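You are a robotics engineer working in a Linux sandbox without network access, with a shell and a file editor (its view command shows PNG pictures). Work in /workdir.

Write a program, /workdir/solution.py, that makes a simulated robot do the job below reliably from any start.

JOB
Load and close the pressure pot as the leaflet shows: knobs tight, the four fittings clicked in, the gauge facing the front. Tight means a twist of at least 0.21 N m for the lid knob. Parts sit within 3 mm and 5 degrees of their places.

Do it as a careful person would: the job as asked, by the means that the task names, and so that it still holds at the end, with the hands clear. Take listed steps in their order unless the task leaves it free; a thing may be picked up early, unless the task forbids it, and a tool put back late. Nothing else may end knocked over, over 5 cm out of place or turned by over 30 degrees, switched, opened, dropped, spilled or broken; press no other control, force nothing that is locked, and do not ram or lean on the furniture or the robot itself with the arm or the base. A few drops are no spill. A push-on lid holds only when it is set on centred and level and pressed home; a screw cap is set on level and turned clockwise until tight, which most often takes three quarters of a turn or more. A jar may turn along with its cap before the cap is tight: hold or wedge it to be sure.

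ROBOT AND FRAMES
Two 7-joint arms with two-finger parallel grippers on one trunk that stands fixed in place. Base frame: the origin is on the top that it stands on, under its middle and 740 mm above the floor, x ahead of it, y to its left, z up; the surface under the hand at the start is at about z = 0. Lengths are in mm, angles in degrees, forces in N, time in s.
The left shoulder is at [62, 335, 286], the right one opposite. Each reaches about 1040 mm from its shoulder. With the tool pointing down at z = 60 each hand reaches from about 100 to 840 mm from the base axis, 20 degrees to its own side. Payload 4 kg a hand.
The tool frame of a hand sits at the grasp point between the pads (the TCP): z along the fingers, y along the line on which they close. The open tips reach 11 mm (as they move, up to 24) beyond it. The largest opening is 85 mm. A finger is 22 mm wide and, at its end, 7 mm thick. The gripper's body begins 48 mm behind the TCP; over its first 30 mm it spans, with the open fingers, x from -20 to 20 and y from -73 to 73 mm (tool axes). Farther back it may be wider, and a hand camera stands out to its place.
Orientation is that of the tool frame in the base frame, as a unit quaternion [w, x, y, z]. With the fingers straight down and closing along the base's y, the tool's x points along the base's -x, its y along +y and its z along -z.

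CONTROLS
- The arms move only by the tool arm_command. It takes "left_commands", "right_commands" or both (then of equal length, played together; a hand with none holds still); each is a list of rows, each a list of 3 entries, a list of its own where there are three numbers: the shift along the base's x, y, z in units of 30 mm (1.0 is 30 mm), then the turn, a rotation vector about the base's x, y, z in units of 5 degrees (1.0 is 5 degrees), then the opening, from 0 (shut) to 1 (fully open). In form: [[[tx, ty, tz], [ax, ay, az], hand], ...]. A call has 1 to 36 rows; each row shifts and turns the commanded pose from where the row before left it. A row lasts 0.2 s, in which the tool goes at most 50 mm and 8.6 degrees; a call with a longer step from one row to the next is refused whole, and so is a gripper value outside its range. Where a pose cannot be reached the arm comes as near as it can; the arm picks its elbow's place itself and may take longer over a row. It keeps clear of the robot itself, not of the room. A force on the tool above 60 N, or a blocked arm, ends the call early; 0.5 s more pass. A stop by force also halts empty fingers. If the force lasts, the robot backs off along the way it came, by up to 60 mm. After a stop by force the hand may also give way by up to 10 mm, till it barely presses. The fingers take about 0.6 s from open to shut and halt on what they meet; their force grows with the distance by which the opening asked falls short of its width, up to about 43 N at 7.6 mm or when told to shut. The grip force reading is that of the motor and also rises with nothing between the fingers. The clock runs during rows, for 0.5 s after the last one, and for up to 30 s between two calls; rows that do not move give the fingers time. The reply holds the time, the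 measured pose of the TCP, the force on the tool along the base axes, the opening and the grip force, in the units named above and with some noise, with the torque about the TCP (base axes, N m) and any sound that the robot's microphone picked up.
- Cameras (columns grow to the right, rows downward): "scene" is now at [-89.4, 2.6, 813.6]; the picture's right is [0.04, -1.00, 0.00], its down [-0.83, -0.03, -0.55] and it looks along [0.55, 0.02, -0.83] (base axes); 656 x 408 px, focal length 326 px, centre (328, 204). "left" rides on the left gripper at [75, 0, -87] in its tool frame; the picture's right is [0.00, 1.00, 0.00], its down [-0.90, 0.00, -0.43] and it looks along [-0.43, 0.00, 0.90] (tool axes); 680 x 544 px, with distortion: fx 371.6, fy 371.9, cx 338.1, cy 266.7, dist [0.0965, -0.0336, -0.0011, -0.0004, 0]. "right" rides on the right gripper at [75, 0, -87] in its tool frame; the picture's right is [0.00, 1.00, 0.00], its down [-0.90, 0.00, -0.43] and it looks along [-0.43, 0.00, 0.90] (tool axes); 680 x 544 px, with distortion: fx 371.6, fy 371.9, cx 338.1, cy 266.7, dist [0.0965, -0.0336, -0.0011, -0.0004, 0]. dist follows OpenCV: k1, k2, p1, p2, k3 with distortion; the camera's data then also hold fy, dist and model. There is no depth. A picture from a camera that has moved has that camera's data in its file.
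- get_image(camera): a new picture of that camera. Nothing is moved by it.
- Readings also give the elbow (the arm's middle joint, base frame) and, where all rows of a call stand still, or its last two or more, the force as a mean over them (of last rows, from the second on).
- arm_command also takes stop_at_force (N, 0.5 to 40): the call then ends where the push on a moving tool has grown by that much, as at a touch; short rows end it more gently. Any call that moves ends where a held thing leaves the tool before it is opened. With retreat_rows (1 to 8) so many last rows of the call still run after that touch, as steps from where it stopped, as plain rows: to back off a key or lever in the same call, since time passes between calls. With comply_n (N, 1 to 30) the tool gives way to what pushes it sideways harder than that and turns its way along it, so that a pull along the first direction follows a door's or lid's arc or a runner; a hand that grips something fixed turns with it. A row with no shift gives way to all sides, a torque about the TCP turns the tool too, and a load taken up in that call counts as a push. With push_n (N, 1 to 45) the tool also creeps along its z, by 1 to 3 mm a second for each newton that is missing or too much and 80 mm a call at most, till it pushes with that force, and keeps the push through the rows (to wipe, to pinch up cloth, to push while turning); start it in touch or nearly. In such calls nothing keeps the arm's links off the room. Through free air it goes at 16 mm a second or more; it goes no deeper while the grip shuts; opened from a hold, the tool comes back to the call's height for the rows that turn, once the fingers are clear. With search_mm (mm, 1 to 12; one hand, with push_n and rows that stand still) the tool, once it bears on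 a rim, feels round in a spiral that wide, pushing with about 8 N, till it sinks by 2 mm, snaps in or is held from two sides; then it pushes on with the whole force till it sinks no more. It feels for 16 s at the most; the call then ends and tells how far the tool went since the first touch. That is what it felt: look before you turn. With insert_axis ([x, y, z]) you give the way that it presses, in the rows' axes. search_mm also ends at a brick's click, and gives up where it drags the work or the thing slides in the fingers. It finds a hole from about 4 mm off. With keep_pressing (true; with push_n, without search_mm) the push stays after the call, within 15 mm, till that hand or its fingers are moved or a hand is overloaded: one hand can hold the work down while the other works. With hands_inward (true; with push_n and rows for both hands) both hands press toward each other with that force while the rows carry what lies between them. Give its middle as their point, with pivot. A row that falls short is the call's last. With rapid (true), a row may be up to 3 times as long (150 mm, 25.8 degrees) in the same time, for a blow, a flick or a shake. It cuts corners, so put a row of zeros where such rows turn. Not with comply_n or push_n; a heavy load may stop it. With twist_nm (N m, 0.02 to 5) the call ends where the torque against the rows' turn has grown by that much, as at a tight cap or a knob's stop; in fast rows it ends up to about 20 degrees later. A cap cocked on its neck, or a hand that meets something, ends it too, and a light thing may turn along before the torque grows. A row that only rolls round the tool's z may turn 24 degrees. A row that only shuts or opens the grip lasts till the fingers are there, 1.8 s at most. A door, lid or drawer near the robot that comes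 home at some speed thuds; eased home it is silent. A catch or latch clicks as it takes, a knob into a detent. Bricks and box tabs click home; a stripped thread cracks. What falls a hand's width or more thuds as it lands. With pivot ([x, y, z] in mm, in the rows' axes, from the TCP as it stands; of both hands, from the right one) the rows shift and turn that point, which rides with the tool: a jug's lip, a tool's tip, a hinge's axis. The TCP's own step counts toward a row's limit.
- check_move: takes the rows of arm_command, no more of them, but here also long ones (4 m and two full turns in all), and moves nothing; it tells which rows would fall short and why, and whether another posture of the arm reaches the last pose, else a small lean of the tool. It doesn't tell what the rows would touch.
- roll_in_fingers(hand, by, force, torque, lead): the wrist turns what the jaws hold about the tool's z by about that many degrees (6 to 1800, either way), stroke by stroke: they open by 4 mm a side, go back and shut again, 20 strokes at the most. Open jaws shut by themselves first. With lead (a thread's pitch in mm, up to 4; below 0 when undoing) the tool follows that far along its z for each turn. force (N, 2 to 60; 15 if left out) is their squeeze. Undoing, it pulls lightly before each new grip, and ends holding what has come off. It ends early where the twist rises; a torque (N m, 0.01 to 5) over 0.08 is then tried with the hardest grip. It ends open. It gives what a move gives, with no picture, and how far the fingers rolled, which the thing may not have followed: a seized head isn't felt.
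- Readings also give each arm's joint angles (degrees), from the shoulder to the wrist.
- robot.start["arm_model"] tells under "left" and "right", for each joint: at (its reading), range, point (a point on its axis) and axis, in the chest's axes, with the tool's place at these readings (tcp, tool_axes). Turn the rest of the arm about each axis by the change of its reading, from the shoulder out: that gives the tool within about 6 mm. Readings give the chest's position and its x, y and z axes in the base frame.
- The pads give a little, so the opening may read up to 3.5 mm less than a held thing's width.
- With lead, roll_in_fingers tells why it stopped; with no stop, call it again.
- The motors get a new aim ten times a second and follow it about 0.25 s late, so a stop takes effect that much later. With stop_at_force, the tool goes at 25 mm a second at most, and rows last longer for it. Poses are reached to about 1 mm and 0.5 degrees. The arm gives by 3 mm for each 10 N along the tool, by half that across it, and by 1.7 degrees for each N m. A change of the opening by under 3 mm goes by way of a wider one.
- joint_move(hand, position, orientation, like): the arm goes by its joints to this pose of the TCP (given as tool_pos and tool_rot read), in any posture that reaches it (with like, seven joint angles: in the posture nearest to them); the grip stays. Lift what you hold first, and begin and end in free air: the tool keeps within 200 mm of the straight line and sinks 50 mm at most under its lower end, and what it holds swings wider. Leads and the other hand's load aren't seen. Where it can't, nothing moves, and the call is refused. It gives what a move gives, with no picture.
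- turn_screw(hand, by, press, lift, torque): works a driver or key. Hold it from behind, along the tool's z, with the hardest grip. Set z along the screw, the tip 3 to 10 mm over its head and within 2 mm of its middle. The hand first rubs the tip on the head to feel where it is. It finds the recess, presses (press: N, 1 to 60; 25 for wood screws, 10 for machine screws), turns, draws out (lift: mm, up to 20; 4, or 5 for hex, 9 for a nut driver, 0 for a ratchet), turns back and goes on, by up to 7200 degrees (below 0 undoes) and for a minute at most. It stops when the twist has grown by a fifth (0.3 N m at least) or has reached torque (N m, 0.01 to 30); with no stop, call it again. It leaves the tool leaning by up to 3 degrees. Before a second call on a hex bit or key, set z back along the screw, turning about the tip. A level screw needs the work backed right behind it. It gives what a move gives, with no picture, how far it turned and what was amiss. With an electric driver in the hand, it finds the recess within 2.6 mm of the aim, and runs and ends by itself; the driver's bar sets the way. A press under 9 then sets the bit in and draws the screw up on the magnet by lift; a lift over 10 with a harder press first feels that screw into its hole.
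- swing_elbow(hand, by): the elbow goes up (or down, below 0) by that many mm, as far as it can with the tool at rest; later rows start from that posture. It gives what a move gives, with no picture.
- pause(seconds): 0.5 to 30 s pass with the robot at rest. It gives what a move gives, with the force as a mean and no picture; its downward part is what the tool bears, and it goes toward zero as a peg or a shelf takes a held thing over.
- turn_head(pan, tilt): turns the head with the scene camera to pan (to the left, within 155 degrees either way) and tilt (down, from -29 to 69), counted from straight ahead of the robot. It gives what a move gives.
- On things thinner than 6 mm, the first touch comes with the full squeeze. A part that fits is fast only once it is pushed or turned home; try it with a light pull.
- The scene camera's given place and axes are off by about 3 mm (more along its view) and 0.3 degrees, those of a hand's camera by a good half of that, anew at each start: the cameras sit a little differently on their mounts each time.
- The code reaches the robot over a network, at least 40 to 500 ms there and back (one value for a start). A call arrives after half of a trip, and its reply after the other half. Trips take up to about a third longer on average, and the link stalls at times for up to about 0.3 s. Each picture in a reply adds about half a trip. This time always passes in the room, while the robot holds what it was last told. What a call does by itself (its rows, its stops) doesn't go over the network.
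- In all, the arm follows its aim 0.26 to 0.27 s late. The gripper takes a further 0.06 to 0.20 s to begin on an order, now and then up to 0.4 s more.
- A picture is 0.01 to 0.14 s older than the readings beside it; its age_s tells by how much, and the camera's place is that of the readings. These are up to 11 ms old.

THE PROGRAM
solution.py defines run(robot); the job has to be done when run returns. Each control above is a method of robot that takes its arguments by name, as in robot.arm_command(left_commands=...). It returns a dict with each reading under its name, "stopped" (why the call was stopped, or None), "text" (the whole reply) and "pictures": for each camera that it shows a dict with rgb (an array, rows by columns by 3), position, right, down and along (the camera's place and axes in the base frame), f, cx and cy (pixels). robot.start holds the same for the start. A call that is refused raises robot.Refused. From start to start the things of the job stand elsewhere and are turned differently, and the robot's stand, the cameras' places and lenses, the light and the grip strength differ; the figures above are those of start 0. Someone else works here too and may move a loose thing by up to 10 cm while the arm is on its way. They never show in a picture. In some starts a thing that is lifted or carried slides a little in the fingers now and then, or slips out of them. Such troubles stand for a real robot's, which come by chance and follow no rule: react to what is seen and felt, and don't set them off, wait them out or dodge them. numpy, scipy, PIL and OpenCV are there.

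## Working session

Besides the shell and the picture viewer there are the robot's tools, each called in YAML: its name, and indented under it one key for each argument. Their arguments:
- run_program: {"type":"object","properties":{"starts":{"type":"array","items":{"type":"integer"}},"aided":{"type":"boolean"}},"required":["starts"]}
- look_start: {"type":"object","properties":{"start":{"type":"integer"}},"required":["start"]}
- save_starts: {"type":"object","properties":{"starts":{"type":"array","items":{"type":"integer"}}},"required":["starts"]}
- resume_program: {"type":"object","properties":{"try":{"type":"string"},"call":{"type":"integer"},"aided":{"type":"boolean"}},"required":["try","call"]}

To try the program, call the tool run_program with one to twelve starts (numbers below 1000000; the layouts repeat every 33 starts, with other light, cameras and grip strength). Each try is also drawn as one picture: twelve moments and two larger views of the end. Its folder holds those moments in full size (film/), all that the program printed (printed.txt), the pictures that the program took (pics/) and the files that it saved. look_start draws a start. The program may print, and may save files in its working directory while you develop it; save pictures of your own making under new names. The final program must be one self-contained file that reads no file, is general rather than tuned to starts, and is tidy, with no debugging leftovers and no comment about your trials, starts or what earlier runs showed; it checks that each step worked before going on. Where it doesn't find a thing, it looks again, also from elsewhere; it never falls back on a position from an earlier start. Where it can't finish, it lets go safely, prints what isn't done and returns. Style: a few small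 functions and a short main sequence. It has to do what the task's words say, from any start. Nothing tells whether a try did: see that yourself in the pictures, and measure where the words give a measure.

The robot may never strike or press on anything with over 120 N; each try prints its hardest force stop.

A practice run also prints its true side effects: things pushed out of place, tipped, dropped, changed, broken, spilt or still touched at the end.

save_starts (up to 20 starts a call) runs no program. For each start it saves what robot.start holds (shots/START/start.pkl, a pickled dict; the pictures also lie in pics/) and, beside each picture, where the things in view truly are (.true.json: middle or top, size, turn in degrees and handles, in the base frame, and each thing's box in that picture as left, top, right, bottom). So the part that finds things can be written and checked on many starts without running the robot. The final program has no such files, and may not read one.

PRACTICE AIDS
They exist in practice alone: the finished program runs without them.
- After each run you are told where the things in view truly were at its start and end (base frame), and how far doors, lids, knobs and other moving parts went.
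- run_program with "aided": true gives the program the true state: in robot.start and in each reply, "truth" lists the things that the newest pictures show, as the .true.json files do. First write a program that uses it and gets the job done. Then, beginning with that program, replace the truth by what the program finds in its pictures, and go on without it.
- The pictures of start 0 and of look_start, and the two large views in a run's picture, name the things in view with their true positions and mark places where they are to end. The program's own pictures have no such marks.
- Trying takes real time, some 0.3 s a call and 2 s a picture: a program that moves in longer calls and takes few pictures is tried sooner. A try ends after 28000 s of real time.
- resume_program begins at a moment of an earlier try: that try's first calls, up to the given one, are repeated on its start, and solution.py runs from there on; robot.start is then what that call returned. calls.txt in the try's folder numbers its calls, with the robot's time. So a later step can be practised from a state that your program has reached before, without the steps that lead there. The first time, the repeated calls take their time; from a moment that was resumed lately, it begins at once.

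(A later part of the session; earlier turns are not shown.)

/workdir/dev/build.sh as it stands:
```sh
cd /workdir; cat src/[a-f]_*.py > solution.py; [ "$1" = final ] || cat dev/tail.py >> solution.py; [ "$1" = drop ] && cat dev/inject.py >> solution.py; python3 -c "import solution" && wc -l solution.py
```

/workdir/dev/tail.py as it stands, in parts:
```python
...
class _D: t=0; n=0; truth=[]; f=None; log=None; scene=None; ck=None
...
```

View /tmp/m.png

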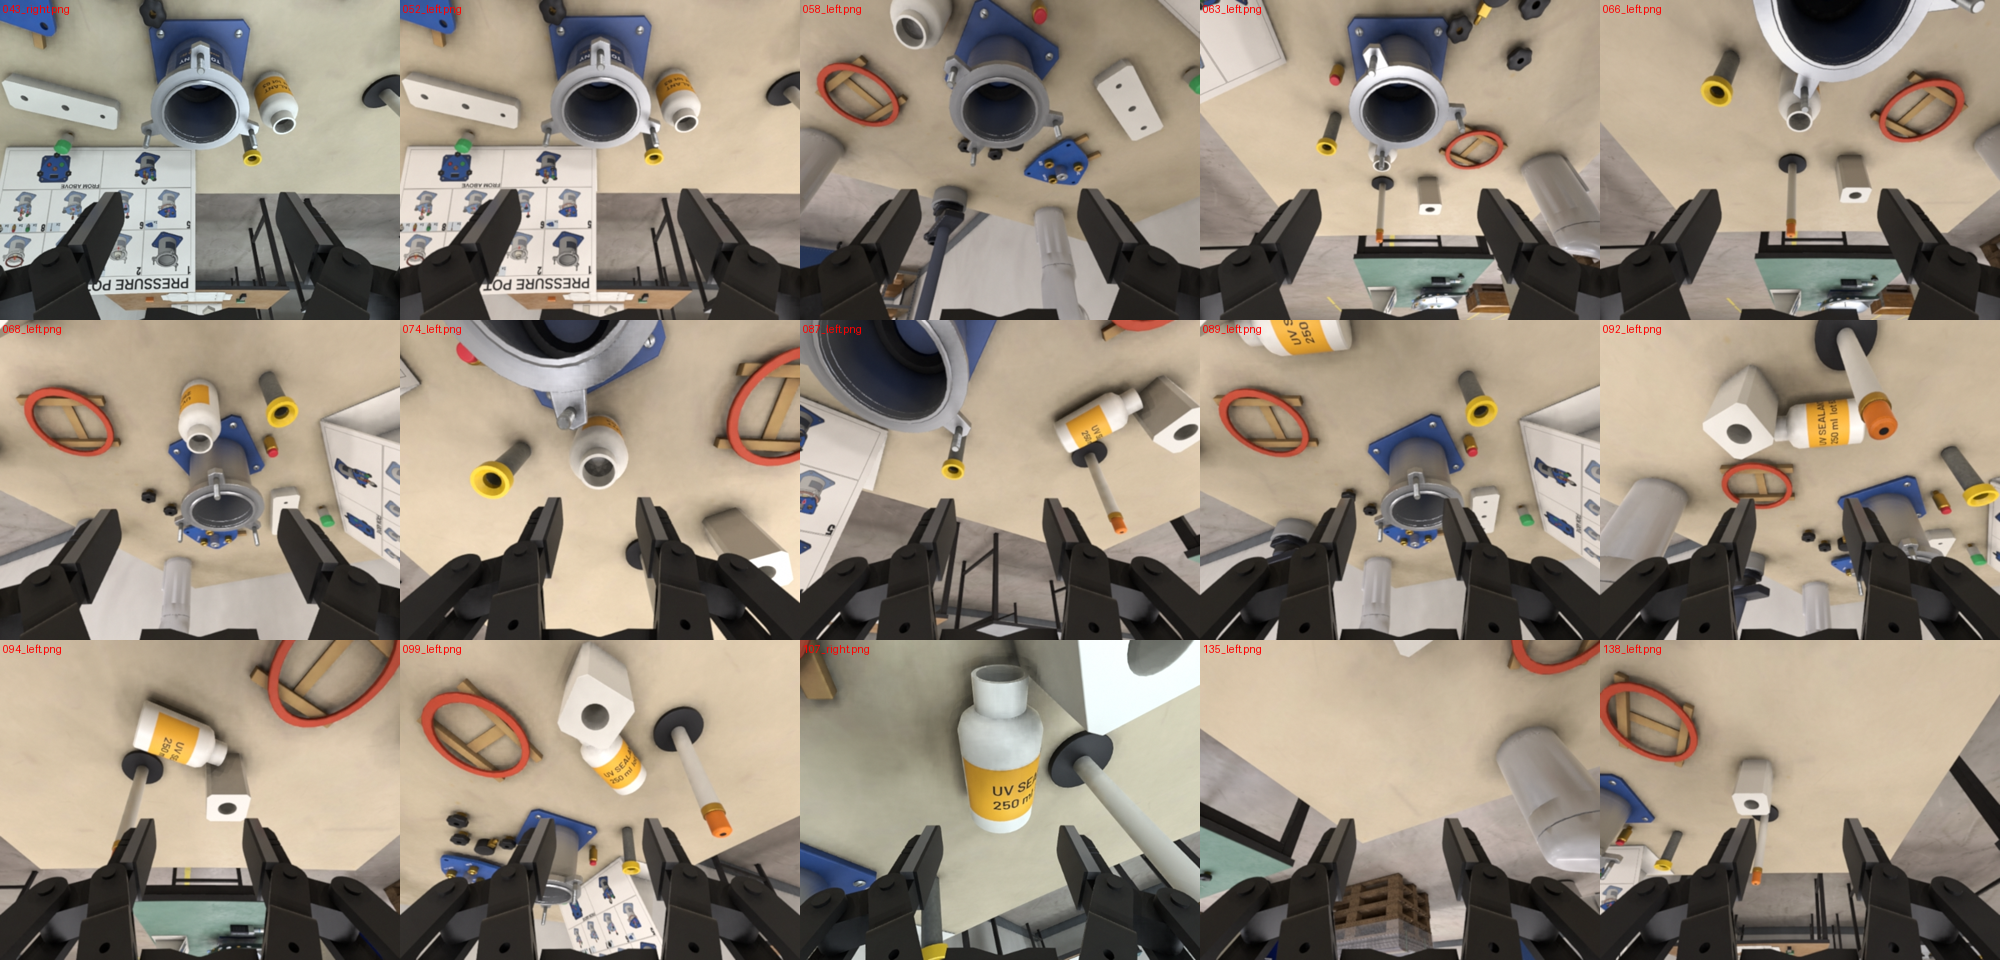

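View /workdir/runs/026_start92/film.png

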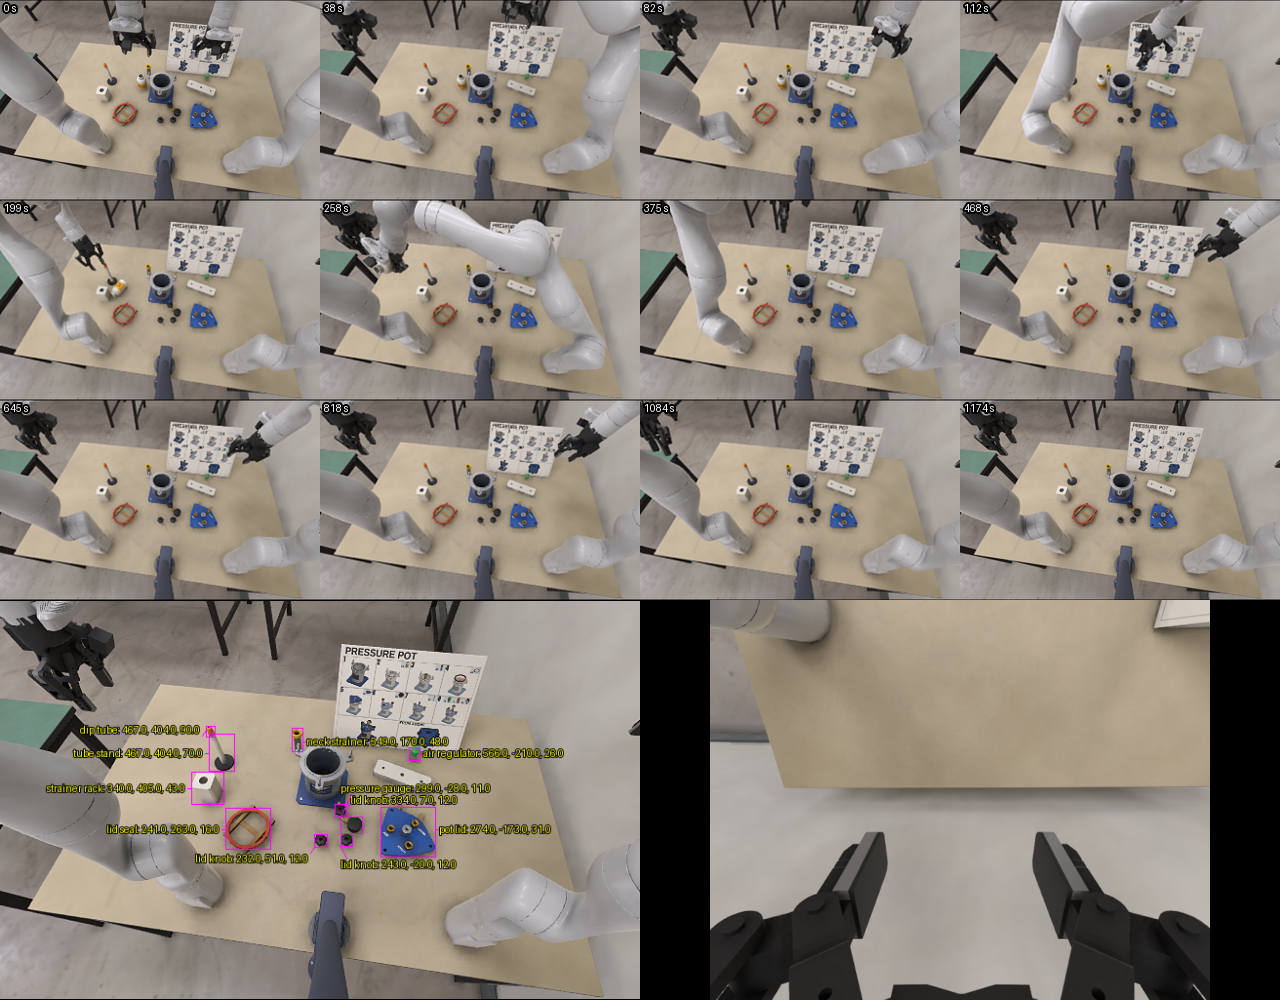

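```bash
cd /workdir; cat src/e_plan.py
```

```text
# ---------------------------------------------------------------- planning

class Scene:
    """What is known of the table: the fixed things, the loose ones, and the parts that are in their places."""

    def __init__(self, robot):
        self.arms = [Arm(robot, 'left'), Arm(robot, 'right')]
        self.fixed, self.loose, self.placed = [Thing('robot', np.eye(4))], [], []
        self.busy, self.table = self.arms[1], None
        self.wood = self.rests = np.zeros((0, 3))  # the wooden rests: as seen last, and wherever they may be

    @property
    def headroom(self):
        """How low an empty hand may fly: over anything that someone may have moved, or that is not yet known."""
        return 190 if self.named('leaflet') else TRAVEL_LEVEL

    def things(self, but=None):
        return [thing for thing in self.fixed + self.loose + self.placed if thing is not but]

    def cloud(self, but=None):
        return np.vstack([thing.surface for thing in self.things(but)] + [self.wood])

    def named(self, name):
        return next((thing for thing in self.things() if thing.name == name), None)

    def other(self, arm):
        return self.arms[arm is self.arms[0]]


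class Obstacles:
    """Points on everything that an arm must keep clear of, with the other arm at rest."""

    def __init__(self, scene, arm, but=None):
        other = scene.other(arm)
        sizes = (55, 0, UPPER_ARM + 50), (55, 0, FOREARM + 50), (90, -HAND, 20)
        links = [prism('/', rectangle(r, r), *span).placed(frame)
                 for frame, (r, *span) in zip(other.frames(other.posture(other.rest)), sizes)]
        clouds = [thing.surface for thing in scene.things(but)] + [scene.wood, surface(links, 15)]
        self.arm, self.count = arm, len(clouds)
        self.owners = np.repeat(np.arange(len(clouds)), [len(cloud) for cloud in clouds])
        self.points = np.float32([*np.vstack(clouds).T, np.ones(len(self.owners))])

    def crowding(self, poses, width, limit=np.inf, laden=False):
        """A cost that grows as hand or forearm near the table or an obstacle; infinite at a touch or the limit."""
        load = [np.percentile(self.arm.held.points, (0, 100), 0).T.ravel()] if self.arm.held and laden else []
        gaps, hand = np.full(self.count + 1, 35, np.float32), np.float32(load + finger_boxes(width) + HAND_BOXES)
        for pose in poses:
            forearm = self.arm.frames(self.arm.posture(pose))[1], np.float32([(-50, 50, -50, 50, 0, FOREARM)])
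            for frame, boxes in ((pose, hand), forearm):
                local = np.float32(inv(frame)[:3]) @ self.points
                low, high = boxes.T[::2, :, None], boxes.T[1::2, :, None]
                near = np.flatnonzero(((local > low.min(1) - 35) & (local < high.max(1) + 35)).all(0))
                local = local.take(near, 1)[:, None]
                outside = np.maximum(low - local, local - high)
                if boxes is hand:  # the last of its boxes is round
                    outside[0, -1] = np.hypot(*local[:2, 0]) - high[0, -1]
                np.minimum.at(gaps, self.owners[near], outside.max(0).min(0))
            gaps[-1] = min(gaps[-1], apply(pose, corners(hand))[:, 2].min())
            if gaps.min() < -1 or (cost := np.sum(6 / (gaps + 2) - 6 / 37)) >= limit:
                return np.inf
        return cost

    def risk(self, way, width, limit=np.inf):
        """The cost of moving in straight lines through these poses and on up to the travelling level."""
        cost = max(self.arm.strain(pose) for pose in way)
        if cost < limit:
            cost += self.crowding(self.path(way), width, limit - cost)
        if cost < limit:
            wrist_flips = np.abs(np.diff([self.arm.posture(pose)[4] for pose in self.path(way)])) > 90
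            return cost + 8 * wrist_flips.any()
        return np.inf

    def path(self, way):
        yield way[0]
        for start, end in zip(way, way[1:] + [self.arm.raised(way[-1])]):
            step = difference(start, end)
            yield from (nudged(start, step * share) for share in np.linspace(0, 1, int(norm(step[:3]) / 25) + 2)[1:])


def grip_pose(point, width, lean=0, below=np.inf, beside=np.inf):
    """The tool's pose in a part's frame. The finger tips reach no farther than so much below and beside the point."""
    along, across = np.abs(turn('z', lean)[:2, 0]) + 1e-9
    depth = max(min((below - 11 * across) / along, (beside - 11 * along) / across), 0)
    return shift(*point) @ turn('y', lean) @ DOWN @ shift(z=depth - tip_reach(width))


def holds(height, width, spins, leans, cost=0, radius=0, **reach):
    """Ways to hold a part at this height: for each lean about the closing line a cost, the width and tool poses."""
    return [(cost + (lean / 25) ** 2, width,
             [turn('z', spin) @ grip_pose((0, side, height), width, lean, **reach) for spin in spins])
            for lean in sorted({*leans, *np.negative(leans)}) for side in {-radius, radius}]


def between_pads(points, half_width):
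    """The extent, along the closing line, of those points (in the tool's frame) that lie between pads this wide."""
    x, y, z = points[(abs(points[:, 0]) < half_width) & (points[:, 2] < tip_reach(0))].T
    return (y.min(), y.max()) if len(y) and z.min() > -25 else (-85, 85)


def pinches(thing):
    """Ways to hold a thing as it lies, from any side where the pads meet it squarely, for moving it aside."""
    found, base = [], heading(thing.pose[:3, 2 * (thing.tilt < 179)])
    for solid, lean in itertools.product([solid for solid in thing.solids if solid.facing is None], range(-40, 61, 20)):
        centre = apply(thing.pose, solid.points.mean(0))
        below = min(centre[2] - thing.bottom - 2, 14)
        frames = [inv(thing.pose) @ shift(*centre) @ turn('z', base + spin) for spin in ALL_ROUND]
        local = [apply(inv(frame @ grip_pose((0, 0, 0), 0, lean, below)), SURFACES[thing.name]) for frame in frames]
        spans, cores = (np.array([between_pads(points, half) for points in local]) for half in (12, 6))
        widths = np.ptp(spans, axis=1)
        square = widths < np.min([np.roll(widths, 1), np.roll(widths, -1), np.ptp(cores, axis=1)], 0) + 1
        for k in np.flatnonzero(square & (widths < 70) & (below > 2 + abs(lean) / 6)):
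            grip = frames[k] @ grip_pose((0, spans[k].mean(), 0), widths[k], lean, below)
            found.append((3 + (lean / 25) ** 2, widths[k], [grip]))
    return found


ALL_ROUND, FLATS, LOBE_TIPS = range(0, 360, 15), range(0, 360, 60), range(30, 360, 60)
STEEP, FLAT = (0, 10, 20, 30, 40, 50, 60), (50, 60, 70, 80, 90)
HOLDS = {
    'bottle': holds(108, 32, ALL_ROUND, STEEP, below=11),
    # Held by its neck, a lying bottle would turn in the fingers under its own weight.
    'lying bottle': holds(50, 56, ALL_ROUND, FLAT, -3, beside=22) + holds(50, 56, ALL_ROUND, FLAT, 1, beside=12),
    'strainer': holds(91, 33, ALL_ROUND, STEEP, below=6.5) + holds(89, 33, ALL_ROUND, FLAT[1:], 1, beside=13)
                + holds(60, 23, ALL_ROUND, [120], -15, beside=10),
    'seal': holds(5, 10.5, ALL_ROUND, [0], radius=58, below=3.5)
            + holds(5, 10.5, ALL_ROUND, [10], 10, radius=58, below=5.5),
    'lid': holds(33, 24, np.arange(22.5, 360, 45), STEEP, below=10),
    'knob': holds(16, 31.5, FLATS, STEEP, below=9) + holds(16, 36, LOBE_TIPS, STEEP[1:] + FLAT, 3, below=12, beside=11)
            + holds(13, 31.5, FLATS, [120], -15, beside=0),
    'tube': holds(149, 16, ALL_ROUND, STEEP, below=11) + holds(145, 16, ALL_ROUND, FLAT, 1, beside=7),
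    'regulator': holds(42, 25.6, ALL_ROUND, STEEP, below=14) + holds(41, 25.6, ALL_ROUND, FLAT, 1, beside=9.5)
                 + holds(36, 25.6, ALL_ROUND, [120], -15, beside=9.5),
    'valve': holds(32, 20, ALL_ROUND, STEEP, below=13) + holds(29, 20, ALL_ROUND, FLAT, 1, beside=7.5)
             + holds(28, 20, ALL_ROUND, [120], -15, beside=8),
    'gauge': holds(50, 22, (90, 270), STEEP + FLAT, below=14, beside=14)
             + holds(50, 22, (90, 270), [120], -15, below=14, beside=14)
             + holds(46, 43, (0, 180), STEEP, 1, below=10) + holds(46, 43, (0, 180), FLAT, 2, beside=8),
}
# For each part: the height of its foot in its place, how far it sinks from being free to there, how far above its
# place it may be let go, and how far off it may then look.
Seat = namedtuple('Seat', 'foot depth slack tolerance')
SEATS = {'bottle': Seat(8, 124, 18, 2.8), 'strainer': Seat(38.3, 83, 15, 4.5), 'seal': Seat(128, 4, 12, 2.5),
         'lid': Seat(135, 26, 11, 2.5), 'knob': Seat(147.7, 13, 8, 5), 'tube': Seat(45, 128, 0, 4.5),
         **dict.fromkeys(SOCKETS, Seat(145, 12, 0, 4.5))}
KEYED, CLICKING = ('lid', 'gauge'), ('tube', *SOCKETS)


@dataclass
class Plan:
    """How to move a part: the grip is the tool's pose in the part's frame, the target the part's pose after."""
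    cost: float
    arm: Arm = None
    width: float = None
    opening: float = None
    grip: np.ndarray = None
    retreat: np.ndarray = None
    target: np.ndarray = None


def way_out(arm, pose, lift, direction=UP):
    """The pose, the pose lifted, and a pose well clear of the surroundings, all square to the closing line."""
    square = np.eye(3) - np.outer(pose[:3, 1], pose[:3, 1])
    lifted = shift(*square @ UP * lift) @ pose
    return [pose, lifted, arm.within_reach(shift(*square @ direction * 55) @ lifted)]


def lift_for(thing):
    """How far straight up the thing must go to be free of whatever it may stand in."""
    return max(15, SEATS[thing.name].depth + 8 if thing.tilt < 20 else 0)


def best_plan(scene, thing, target, tried=(), start=None, ways=None):
    """The safest arm and grip that serve both for picking the thing up and for putting it at the target, or None.
    Grasps like those tried before (pose and opening) cost more. With start, the thing is taken to be there."""
    around, thing = [Obstacles(scene, arm, thing) for arm in scene.arms], thing if start is None else thing.at(start)
    ways = ways or HOLDS['lying bottle' if thing.name == 'bottle' and thing.tilt > 20 else thing.name]
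    choices = [(cost + tight + (obstacles.arm is not scene.busy) / 2, obstacles, width, width + margin, grips)
               for obstacles in around for cost, width, all_grips in ways for tight, margin in ((0, 11), (3, 5))
               for grips in ([[grip] for grip in all_grips] if thing.name in KEYED else [all_grips])]
    best, lift = Plan(40), lift_for(thing)
    for cost, obstacles, width, opening, grips in sorted(choices, key=lambda choice: choice[0]):
        arm, picks, alike = obstacles.arm, [], [pose for pose, gap in tried if abs(gap - opening) < 3]
        for grip in grips:
            if (grasp := thing.pose @ grip)[2, 2] < -.4 and cost < best.cost:
                repeats = sum(np.sum(grasp[:3, :3] * pose[:3, :3]) > 2.8 for pose in alike)
                picks += [(2 * repeats + extra, way_out(arm, grasp, lift, retreat), grip, retreat)
                          for extra, retreat in [(0, UP), (3, -grasp[:3, 2])][:1 + (lift < 40)]]
        pick_cost, pick = cheapest(obstacles, picks, opening, best.cost - cost)
        if pick:
            depth = SEATS[thing.name].depth
            puts = [(0, way_out(arm, shift(z=3) @ target @ grip, depth + 6), target @ grip) for grip in grips]
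            put_cost, put = cheapest(obstacles, puts, width + 8, best.cost - cost - pick_cost)
            if put:
                best = Plan(cost + pick_cost + put_cost, arm, width, opening, *pick[2:], put[2] @ inv(pick[2]))
    return best if best.arm else None


def spare_spots(scene, thing):
    """Open places on the table within easy reach and well apart, the roomiest first."""
    taken = np.vstack([scene.cloud(but=thing), scene.rests])[::5, :2]

    def room(spot):
        return min(norm(taken - spot, axis=1).min(), cv2.pointPolygonTest(scene.table, spot, True) + 50)

    spots = sorted(itertools.product(range(220, 620, 20), range(-360, 361, 20)), key=room, reverse=True)
    while spots:
        yield spots[0]
        spots = [spot for spot in spots if norm(np.subtract(spot, spots[0])) > 150 and room(spot) > 50]


def laid_out(thing, spot, step=30):
    """Poses on this spot of the table in which the thing lies as it does now."""
    centred = shift(*-thing.centre[:2], -thing.bottom) @ thing.pose
    return [shift(*spot) @ turn('z', yaw) @ centred for yaw in range(0, 360, step)]


def stopovers(scene, thing, target, anyhow):
    """Poses in which the thing may be left for a better grip; with anyhow, also as it lies, with ways to hold it."""
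    ways = pinches(thing) if anyhow else None
    if thing.name == 'gauge':
        yield from ((target @ turn('z', yaw), None) for yaw in (180, 90, 270))
    for spot in itertools.islice(spare_spots(scene, thing), 3):
        for rest in rests(thing.name):
            if rest.tilt < 179 and (rest.tilt > 1 or thing.name not in CLICKING):
                yield from ((pose, None) for pose in laid_out(rest, spot, 60))
        yield from ((pose, ways) for pose in laid_out(thing, spot) if ways)


def any_plan(scene, thing, target, tried=(), start=None):
    """A good plan to the target or else, if that is safer, to a pose from which the thing can be gripped better.
    As a last resort, one that merely gets it out into the open."""
    best, last_resort = best_plan(scene, thing, target, tried, start), None
    for stop, ways in stopovers(scene, thing, target, start is None and thing.tilt > 20):
        if best and best.cost < 20:
            break
        plan = best_plan(scene, thing, stop, tried, start, ways)
        if plan and (best is None or plan.cost < best.cost - 3):
            onward = (any_plan if ways else best_plan)(scene, thing, target, start=stop)
            if onward and onward.cost < 20:
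                best = plan
            elif ways and norm(stop[:2, 3] - thing.pose[:2, 3]) > 100:
                last_resort = last_resort or plan
    return best or last_resort


def cheapest(obstacles, options, width, limit):
    """Of options (a cost, a way, and more) the one with the least cost and risk, if that is under the limit."""
    best = None
    for option in options:
        if (cost := option[0] + obstacles.risk(option[1], width, limit - option[0] - .05)) < limit:
            limit, best = cost, option
    return limit, best


def travel(scene, arm, goal):
    """Takes the tool to the goal, after the other arm has made room."""
    if arm is not scene.busy:
        cross(scene, scene.busy, scene.busy.rest)
    scene.busy = arm
    cross(scene, arm, goal)


def cross(scene, arm, goal):
    """Takes the tool up, across and down to the goal; no higher than ample room calls for."""
    obstacles, least = Obstacles(scene, arm), scene.headroom + 20 * bool(arm.held)
    for level in range(least + 1, TRAVEL_LEVEL + 100, 20):
        start, end = arm.raised(arm.pose, level), arm.raised(goal, level)
        way = [start] + arm.sweep(start, end, 20)
        lowest = min(map(arm.lowest, way))
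        if lowest > TRAVEL_LEVEL - 10 or lowest > least - 5 and obstacles.crowding(way, 85, laden=True) < .06:
            break
    if not np.allclose(start, arm.pose):
        arm.move(start)
    arm.unwind()
    arm.fly(end)
    if not np.allclose(end, goal):
        arm.move(goal)
```

```bash
cd /workdir; sed -n 84,125p runs/026_start92/calls.txt | awk '{printf "%s %s %s | ", $1,$2,$4} NR%6==0{print ""}'; for f in 107_right 135_left 138_left 140_left; do cat runs/026_start92/pics/$f.json | tr -d ' \n'; echo; done; ls runs/026_start92/film; cat dev/tail.py; sed -n 1,130p src/f_job.py
```

```text
84 239.3 arm_command | 85 239.4 get_image | 86 241.1 arm_command | 87 244.4 arm_command | 88 246.1 arm_command | 89 247.9 arm_command | 
90 249.4 arm_command | 91 251.6 arm_command | 92 254.1 arm_command | 93 256.0 arm_command | 94 257.7 arm_command | 95 259.4 arm_command | 
96 261.6 arm_command | 97 269.5 arm_command | 98 277.6 arm_command | 99 280.6 arm_command | 100 281.7 arm_command | 101 283.0 arm_command | 
102 284.9 arm_command | 103 290.4 arm_command | 104 293.0 joint_move | 105 295.6 joint_move | 106 298.1 joint_move | 107 303.4 joint_move | 
108 303.6 get_image | 109 310.3 joint_move | 110 310.5 get_image | 111 317.1 joint_move | 112 317.3 get_image | 113 321.4 joint_move | 
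114 321.6 get_image | 115 330.8 joint_move | 116 333.7 joint_move | 117 333.9 get_image | 118 341.4 joint_move | 119 341.6 get_image | 
120 345.6 joint_move | 121 345.8 get_image | 122 354.0 joint_move | 123 354.1 get_image | 124 366.7 joint_move | 125 366.9 get_image | 
{"position":[298.4,344.2,156.9],"right":[0.3895,0.8847,0.2562],"down":[0.5678,-0.4496,0.6895],"along":[0.7252,-0.123,-0.6775],"f":371.6,"cx":338.1,"cy":266.7,"fy":371.9,"dist":[0.0965,-0.0336,-0.0011,-0.0004,0],"model":"radial","age_s":0.047}
{"position":[378.4,399.7,326.8],"right":[-0.5034,-0.864,0.005],"down":[-0.5827,0.3437,0.7364],"along":[-0.638,0.3678,-0.6766],"f":371.6,"cx":338.1,"cy":266.7,"fy":371.9,"dist":[0.0965,-0.0336,-0.0011,-0.0004,0],"model":"radial","age_s":0.046}
{"position":[56.9,485.8,326.8],"right":[0.006,1.0,0.0011],"down":[0.6762,-0.0048,0.7366],"along":[0.7366,-0.0037,-0.6763],"f":371.6,"cx":338.1,"cy":266.7,"fy":371.9,"dist":[0.0965,-0.0336,-0.0011,-0.0004,0],"model":"radial","age_s":0.015}
{"position":[340.4,291.6,282.0],"right":[-0.8677,-0.4971,-0.0011],"down":[-0.2458,0.4271,0.8702],"along":[-0.4321,0.7552,-0.4928],"f":371.6,"cx":338.1,"cy":266.7,"fy":371.9,"dist":[0.0965,-0.0336,-0.0011,-0.0004,0],"model":"radial","age_s":0.038}
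00_0s.png
01_38s.png
02_82s.png
03_112s.png
04_199s.png
05_258s.png
06_375s.png
07_468s.png
08_645s.png
09_818s.png
10_1084s.png
11_1174s.png


# ======== development only
import pickle as _pk, time as _tm, traceback as _tb
np.set_printoptions(suppress=True,linewidth=200,precision=1)
_N={'sealant bottle':'bottle','neck strainer':'strainer','lid seal':'seal','pot lid':'lid','lid knob':'knob','dip tube':'tube','pressure gauge':'gauge','safety valve':'valve','air regulator':'regulator','strainer rack':'block','fittings rack':'rack','tube stand':'stand','leaflet':'leaflet'}
_MID={'bottle':(0,0,56.5),'strainer':(0,0,47.5),'seal':(0,0,3.5),'lid':(-13,0,19),'knob':(0,0,11.5),'tube':(0,0,78),'gauge':(0,0,33.7),'valve':(0,0,24),'regulator':(0,0,26),'block':(0,0,43),'rack':(0,0,12.5),'stand':(0,0,70),'leaflet':(98,0,133)}
_SYM={'lid':360,'knob':60,'gauge':360,'block':90,'rack':180,'leaflet':360}
class _D: t=0; n=0; truth=[]; f=None; log=None; scene=None; ck=None
def _say(*a): print(f'[{_D.n} t{_D.t:.0f}]',*a,file=_D.f,flush=True)
def _err(t):
    m=apply(t.pose,_MID.get(t.name,(0,0,0))); head=f'{t.name}@{m.round().astype(int)} t{t.tilt:.0f}'
    c=[x for x in _D.truth if _N.get(x['name'])==t.name]
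    if not c: return head
    x=min(c,key=lambda x:norm(m-x['centre'])); d=m-x['centre']; S=_SYM.get(t.name)
    dy=(heading(-t.pose[:3,1])+(90 if t.name=='rack' else 0)-x['yaw']+S/2)%S-S/2 if S else 0
    return head+f'/{x["tilt"]} err{d}'+(f' y{dy:.0f}' if S else '')
class _Proxy:
    def __init__(s,r): s.r=r; s.start=r.start; s.Refused=r.Refused; _pk.dump({k:v for k,v in r.start.items() if k!='pictures'},_D.log)
    def __getattr__(s,name):
        def f(**k):
            try: rep=getattr(s.r,name)(**k)
            except s.r.Refused as e:
                _say('REFUSED',name,e,np.round(k.get('like',[]))); _pk.dump((name,k,str(e)),_D.log); raise
            _D.n+=1; _D.t=rep.get('time',_D.t); d=dict(rep)
            if rep.get('pictures'):
                d['pictures']={c:{**{a:b for a,b in p.items() if a!='rgb'},'jpg':cv2.imencode('.png',p['rgb'][...,::-1])[1]} for c,p in rep['pictures'].items()}
                t=rep.get('truth'); _D.truth=(t['things'] if isinstance(t,dict) else t) or []
            _pk.dump((name,k,d),_D.log); _D.log.flush()
            ex=[l[:95] for l in rep['text'].split('\n') if l and not l.startswith(('left_','right_','chest','head ','time','truth','left j','right j','stops so'))]
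            if ex and name!='get_image':
                side=k.get('hand') or ('left' if 'left_commands' in k else 'right')
                _say('  ',{a:b for a,b in k.items() if a in('stop_at_force','twist_nm','push_n')} or name,np.array(rep[side+'_tool_pos']),'f',np.array(rep[side+'_wrist_force']),[l.replace('the force on the tool changed by as much as was asked','touch').replace('the torque grew by the amount asked','twist').split('; the comm')[0] for l in ex])
            return rep
        return f
def _wrap(name,after=None,before=None):
    f=globals()[name]
    def g(*a,**k):
        if before: before(*a)
        try: r=f(*a,**k)
        except Failed as e: _say('FAILED in',name,':',e); raise
        if after: after(r,*a)
        return r
    globals()[name]=g
def _held(arm): return _err(Thing(arm.held.name,arm.pose@arm.held.pose))
def _ag(t,v): a=agreement(t,v); return f'[{a[0]/max(a[1],.01):.2f} {a[1]:.1f} {support(t,v):.2f}]'
def _keep(scene,*a):
    _D.scene=scene
    _pk.dump(('scene',_D.n,dict(fixed=[(t.name,t.pose,t.sunk) for t in scene.fixed],loose=[(t.name,t.pose,t.sunk) for t in scene.loose],placed=[(t.name,t.pose,t.sunk) for t in scene.placed],arms=[(x.mount,x.opening) for x in scene.arms],busy=scene.arms.index(scene.busy),wood=scene.wood,table=scene.table)),_D.log); _D.log.flush()
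_wrap('take_stock',lambda r,sc:_say('stock pot',sc.named('pot').pose[:3,3],round(heading(sc.named('pot').pose[:3,0]),1),[difference(MOUNT,a.mount) for a in sc.arms],'n',len(sc.loose),'BAD' *(len(sc.loose)<15)))
_wrap('overview',None,lambda *a:_say('overview'))
_wrap('install',None,lambda sc,n,*a:(_keep(sc),_say('=====',n)))
_wrap('tighten_knobs',None,lambda sc:(_keep(sc),_say('===== tighten')))
_wrap('locate',lambda r,sc,*a:(discount(sc,r[0],r[1]),_say('located',_err(r[0]),_ag(r[0],r[1]))))
_wrap('pick',None,lambda sc,t,pl,v:_say('plan',pl.arm.side,f'c{pl.cost:.1f} w{pl.width:.0f}+{pl.opening-pl.width:.0f} lean {angle_between(-(t.pose@pl.grip)[:3,2],UP):.0f}/{angle_between(-(pl.target@pl.grip)[:3,2],UP):.0f}','side' if pl.retreat[2]<.999 else '',pl.target[:3,3].round()))
_wrap('seat',lambda r,arm,p:_say('seated',difference(p,arm.pose)[:3]),lambda arm,p:_say('held w',arm.width,_held(arm)))
def _mis(t,g):
    o=inv(g)@t.pose
    if t.name not in KEYED: o=o@turn('z',-heading(o[:2,0]))
    P=np.vstack([s.points for s in t.solids]); return round(norm(apply(o,P)-P,axis=1).max(),1)
_wrap('in_place',lambda r,t,g:_mis(t,g)<25 and _say('in_place' if r else 'NOT in place',t.name,_mis(t,g),t.sunk))
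_wrap('examine',lambda r,sc,arm,g:(r[0] is None or len(r[1])>3) and _say('EXAMINE',_err(g),len(r[1]),'views ->',r[0] and _err(r[0])))
_wrap('set_down',None,lambda *a:_say('SET DOWN'))
_wrap('any_plan',lambda r,*a:r is None and _say('NO PLAN'))
_wrap('transfer')
_wrap('nip_up',lambda r,arm:_say('nip',r,'twist',arm.twist,'w',arm.width,'j7',arm.reply[arm.side+'_joint angles'][6]*arm.sign,'z',round(arm.pose[2,3],1)),lambda arm:_say('  grip twist',arm.twist,'w',arm.width,'j7',arm.reply[arm.side+'_joint angles'][6]*arm.sign,'f',arm.reply[arm.side+'_wrist_force']))
_wrap('run_down',lambda r,arm:_say('run down',arm.side,'w',arm.width,'f',arm.reply[arm.side+'_wrist_force'],'twist',arm.twist))
_run=run
def run(robot):
    _D.f=open('trace.txt','w'); _D.log=open('log.pkl','wb'); t0=_tm.time()
    try: _run(_Proxy(robot))
    except Exception: _say(_tb.format_exc()); raise
    _say('end; cpu',round(_tm.process_time()),'real',round(_tm.time()-t0))
# ---------------------------------------------------------------- finding things

STOCK = 'leaflet lid seal rack block bottle stand strainer tube regulator valve gauge knob knob knob'.split()
# Where the left hand looks (the right one mirrors it): spot and heading; then the distance and slant for all of them.
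MIDDLE = [(400, 400, 40), (620, 100, 20), (480, 250, 90), (250, 80, 170), (280, 330, 250)], 520, 20
OUTSKIRTS = [(0, 120, 180), (30, 620, 135), (330, 720, 90), (680, 580, 50), (820, 200, 20)], 600, 35


def overview(scene, swing=0, parts=(MIDDLE,)):
    """Views of these parts of the table from high up, by both hands."""
    views = []
    for arm, (stations, distance, slant) in itertools.product(scene.arms, parts):
        for x, y, yaw in stations:
            pose = viewpoint((x, y * arm.sign, 0), distance, yaw * arm.sign + swing, slant)
            if arm.strain(pose) < 3:
                with contextlib.suppress(Failed):
                    travel(scene, arm, pose)
                    views.append(arm.look())
    return views


def look_at(scene, arm, target, distance, count, views=()):
    """Adds views of the target from free and different sides, till there are so many."""
    views, obstacles, options = list(views), Obstacles(scene, arm), []
    higher = obstacles.points[:3, obstacles.points[2] > target[2] + 25].T - target
    for yaw, slant, farther in itertools.product(range(0, 360, 30), (22, 35, 48), (0, 90, 180)):
        pose = viewpoint(target, distance + farther, yaw, slant)
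        if arm.lowest(pose) > scene.headroom - 20 and (cost := obstacles.risk([pose], 85, 3)) < 3:
            ray = (apply(pose, CAMERA) - target) / (distance + farther)
            hidden = np.any((norm(np.cross(higher, ray), axis=1) < 24) & (higher @ ray < distance))
            options.append((cost + 3 * hidden + abs(slant - 38) / 50 + farther / 60, ray, pose))

    def total(option):
        cost, ray, pose = option
        likeness = sum(max(0, 1 - angle_between(ray, view.pose[:3, 3] - target) / 65) for view in views)
        return cost + 4 * likeness + np.abs(arm.posture(pose) - arm.posture(arm.pose)).max() / 200

    while options and len(views) < count:
        with contextlib.suppress(Failed):
            travel(scene, arm, options.pop(np.argmin([total(option) for option in options]))[2])
            views.append(arm.look())
    return views


def look_round(scene, pot):
    return [view for arm in reversed(scene.arms) for view in look_at(scene, arm, apply(pot.pose, (0, 0, 110)), 315, 3)]


def take_stock(scene):
    """Finds the pot, calibrates both hands on it, and finds everything else."""
    views = overview(scene)
    pot = find('pot', views, scene.things()) or find('pot', views := views + overview(scene, 30), scene.things())
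    if pot is None:
        raise Failed('the pot is not to be seen')
    views += look_round(scene, pot)
    calibrate(scene.arms, [view for view in views if view.shows(pot.centre)], pot)
    for view in views:
        view.adjust()
    scene.fixed.append(pot)
    for _ in range(2):  # what is known after the first round no longer confuses the search for its neighbours
        update(scene, views)
    taken = scene.cloud()
    scene.table = cv2.convexHull(np.float32(taken[taken[:, 2] < 30, :2]))
    scene.rests = np.vstack([scene.wood] + [thing.surface for thing in scene.loose if thing.name in ('lid', 'seal')])


def update(scene, views, lost=None):
    """Forgets loose things that the views refute and searches them for what is missing, hardest for the lost one."""
    for thing in list(scene.loose):
        if not thing.sunk and any(view.shows(thing.centre) for view in views):
            discount(scene, thing, views)
            if refuted(thing, views, .15) and refuted(settled(thing, views), views):
                scene.loose.remove(thing)
    for k, name in enumerate(STOCK):
        if [thing.name for thing in scene.things()].count(name) <= STOCK[:k].count(name):
            if thing := find(name, views, scene.things(), name == lost):
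                scene.loose.append(thing)
    for view in views:
        view.discount(scene.things())
    cells, share = votes(views, 'wood', 12)
    scene.wood = cells[share > .6]


def discount(scene, thing, views):
    for view in views:
        view.discount([] if thing.sunk else scene.things(but=thing))


def refit(scene, thing, views):
    """A known thing fitted anew to these views."""
    discount(scene, thing, views)
    tilt = 2 if thing.name in ('seal', 'lid', 'knob') else .1
    return fitted(thing, views, (3, 3, 3, tilt, tilt, 8), (4, 3, 2, 1)) if thing.sunk else settled(thing, views)


def examine(scene, arm, guess):
    """Looks closely where a loose thing is thought to be. Returns what is found there, if anything, and the views."""
    views, thing = [], None
    for count, hard in (2 if guess.tilt < 20 else 3, False), (4, True):
        if not (views := look_at(scene, arm, guess.centre, 280 if guess.sunk else 300, count, views)):
            break
        discount(scene, guess, views)
        if guess.sunk:
            if confirmed(thing := refit(scene, climbed(guess, views, 80) if hard else guess, views), views):
                break
        if hard or not guess.sunk:
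            if thing := find(guess.name, views, scene.things(but=guess), hard, [Thing(guess.name, guess.pose)]):
                break
    scene.loose.remove(guess)
    scene.loose += [thing] * bool(thing)
    if views:
        update(scene, views)
    return thing, views


def search_widely(scene, name, swing):
    update(scene, overview(scene, swing, (MIDDLE, OUTSKIRTS)) + look_round(scene, scene.named('pot')), lost=name)


def locate(scene, name, target, swing):
    """Finds a loose part and returns it with close views of it. If it is lost, it may have fallen into its place,
    or else lie anywhere on the table."""
    searches = [lambda: scene.loose.append(Thing(name, target, True)), lambda: search_widely(scene, name, swing)]
    for _ in range(6):
        while not (guesses := [thing for thing in scene.loose if thing.name == name]) and searches:
            searches.pop(0)()
        if not guesses:
            break
        guess = min(guesses, key=lambda thing: norm(thing.pose[:3, 3] - target[:3, 3]))
        plan = Plan(0, scene.busy) if guess.sunk else best_plan(scene, guess, target)
```

```bash
cd /workdir; python3 -c "
from PIL import Image
import glob
f=sorted(glob.glob('runs/026_start92/film/*'))[5]
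im=Image.open(f); print(im.size); im.resize((im.width*2,im.height*2),Image.LANCZOS).save('/tmp/m.png')"
```

```text
(640, 400)
```

View /tmp/m.png

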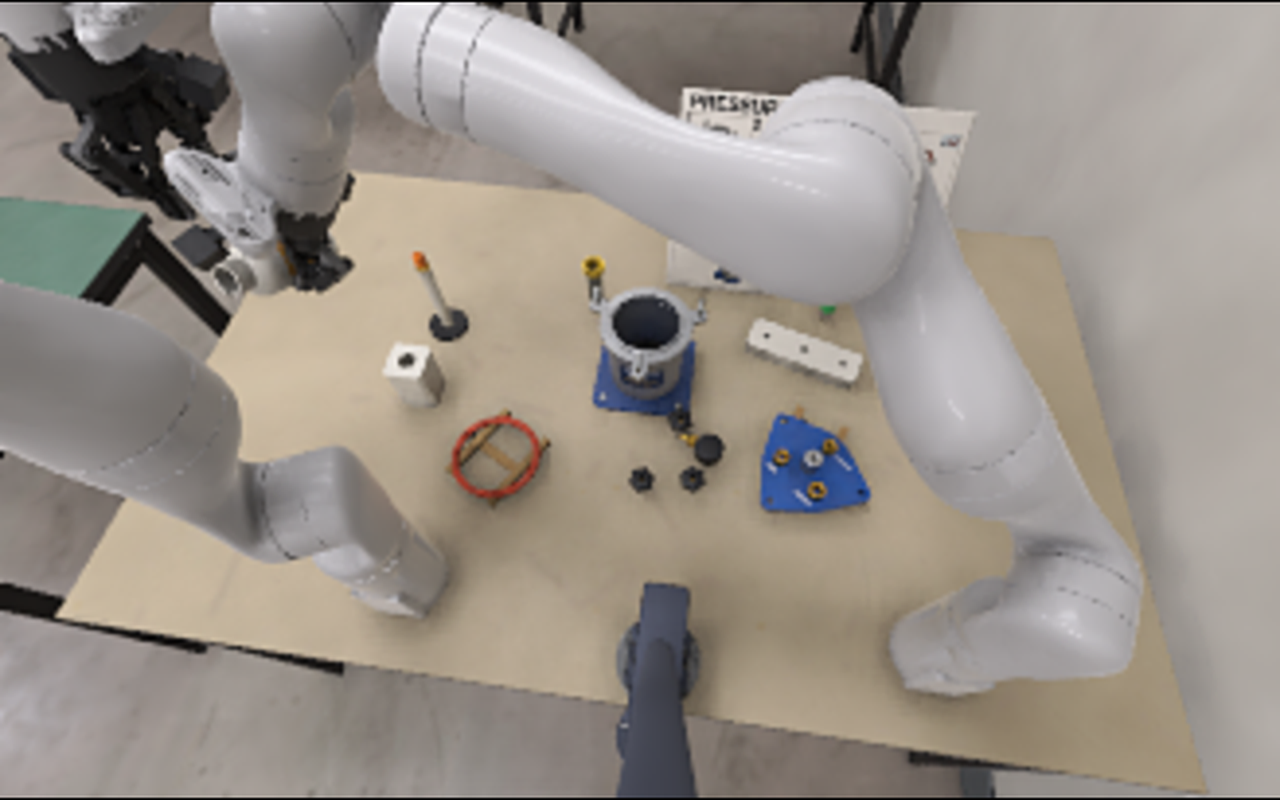

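```bash
cd /workdir; bash dev/build.sh; cat >> solution.py <<'E'
_l=look_at
def look_at(*a,**k):
    if _D.n>106: raise KeyboardInterrupt
    return _l(*a,**k)
_r2=run
def run(robot):
    try: _r2(robot)
    except KeyboardInterrupt: pass
E
```

```text
1525 solution.py
```

run_program:
  starts: [92]
  aided: true

```text
start 92: the program ran to its end; ended at 363 s after 137 calls; force stops 0; side effects: none; picture: runs/027_start92/film.png
truly, at the start (base frame, mm): sealant bottle middle [452.0, 196.0, 57.0], turned -113.0 degrees; neck strainer middle [549.0, 170.0, 48.0], turned -8.0 degrees; lid seal middle [249.0, 261.0, 16.0], turned -119.0 degrees; pot lid middle [274.0, -173.0, 31.0], turned -132.0 degrees; lid knob middle [334.0, 7.0, 12.0], turned -74.0 degrees; lid knob middle [232.0, 51.0, 12.0], turned 79.0 degrees; lid knob middle [243.0, -20.0, 12.0], turned -78.0 degrees; dip tube middle [467.0, 404.0, 90.0], turned -115.0 degrees; pressure gauge middle [299.0, -28.0, 11.0], turned -22.0 degrees; safety valve middle [520.0, 68.0, 24.0], turned 11.0 degrees; air regulator middle [566.0, -210.0, 26.0], turned 93.0 degrees; fittings rack middle [481.0, -174.0, 13.0], turned -108.0 degrees; lid rest middle [326.0, -188.0, 6.0], turned -111.0 degrees; leaflet middle [699.0, -150.0, 133.0], turned -90.0 degrees; seal rest middle [249.0, 261.0, 6.0], turned -119.0 degrees; strainer rack middle [340.0, 405.0, 43.0], turned -90.0 degrees
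truly, at the end (base frame, mm): sealant bottle middle [420.0, 69.0, 65.0], turned -131.0 degrees; neck strainer middle [420.0, 69.0, 86.0], turned 1.0 degrees; lid seal middle [420.0, 71.0, 132.0], turned 3.0 degrees; pot lid middle [274.0, -173.0, 31.0], turned -132.0 degrees; lid knob middle [334.0, 7.0, 12.0], turned -74.0 degrees; lid knob middle [232.0, 51.0, 12.0], turned 79.0 degrees; lid knob middle [243.0, -20.0, 12.0], turned -78.0 degrees; dip tube middle [467.0, 404.0, 90.0], turned -115.0 degrees; pressure gauge middle [299.0, -28.0, 11.0], turned -22.0 degrees; safety valve middle [520.0, 68.0, 24.0], turned 11.0 degrees; air regulator middle [566.0, -210.0, 26.0], turned 93.0 degrees; seal rest middle [249.0, 261.0, 6.0], turned -119.0 degrees; strainer rack middle [340.0, 405.0, 43.0], turned -90.0 degrees; tube stand middle [467.0, 404.0, 70.0], turned -115.0 degrees; fittings rack middle [481.0, -174.0, 13.0], turned -108.0 degrees; lid rest middle [326.0, -188.0, 6.0], turned -111.0 degrees
```

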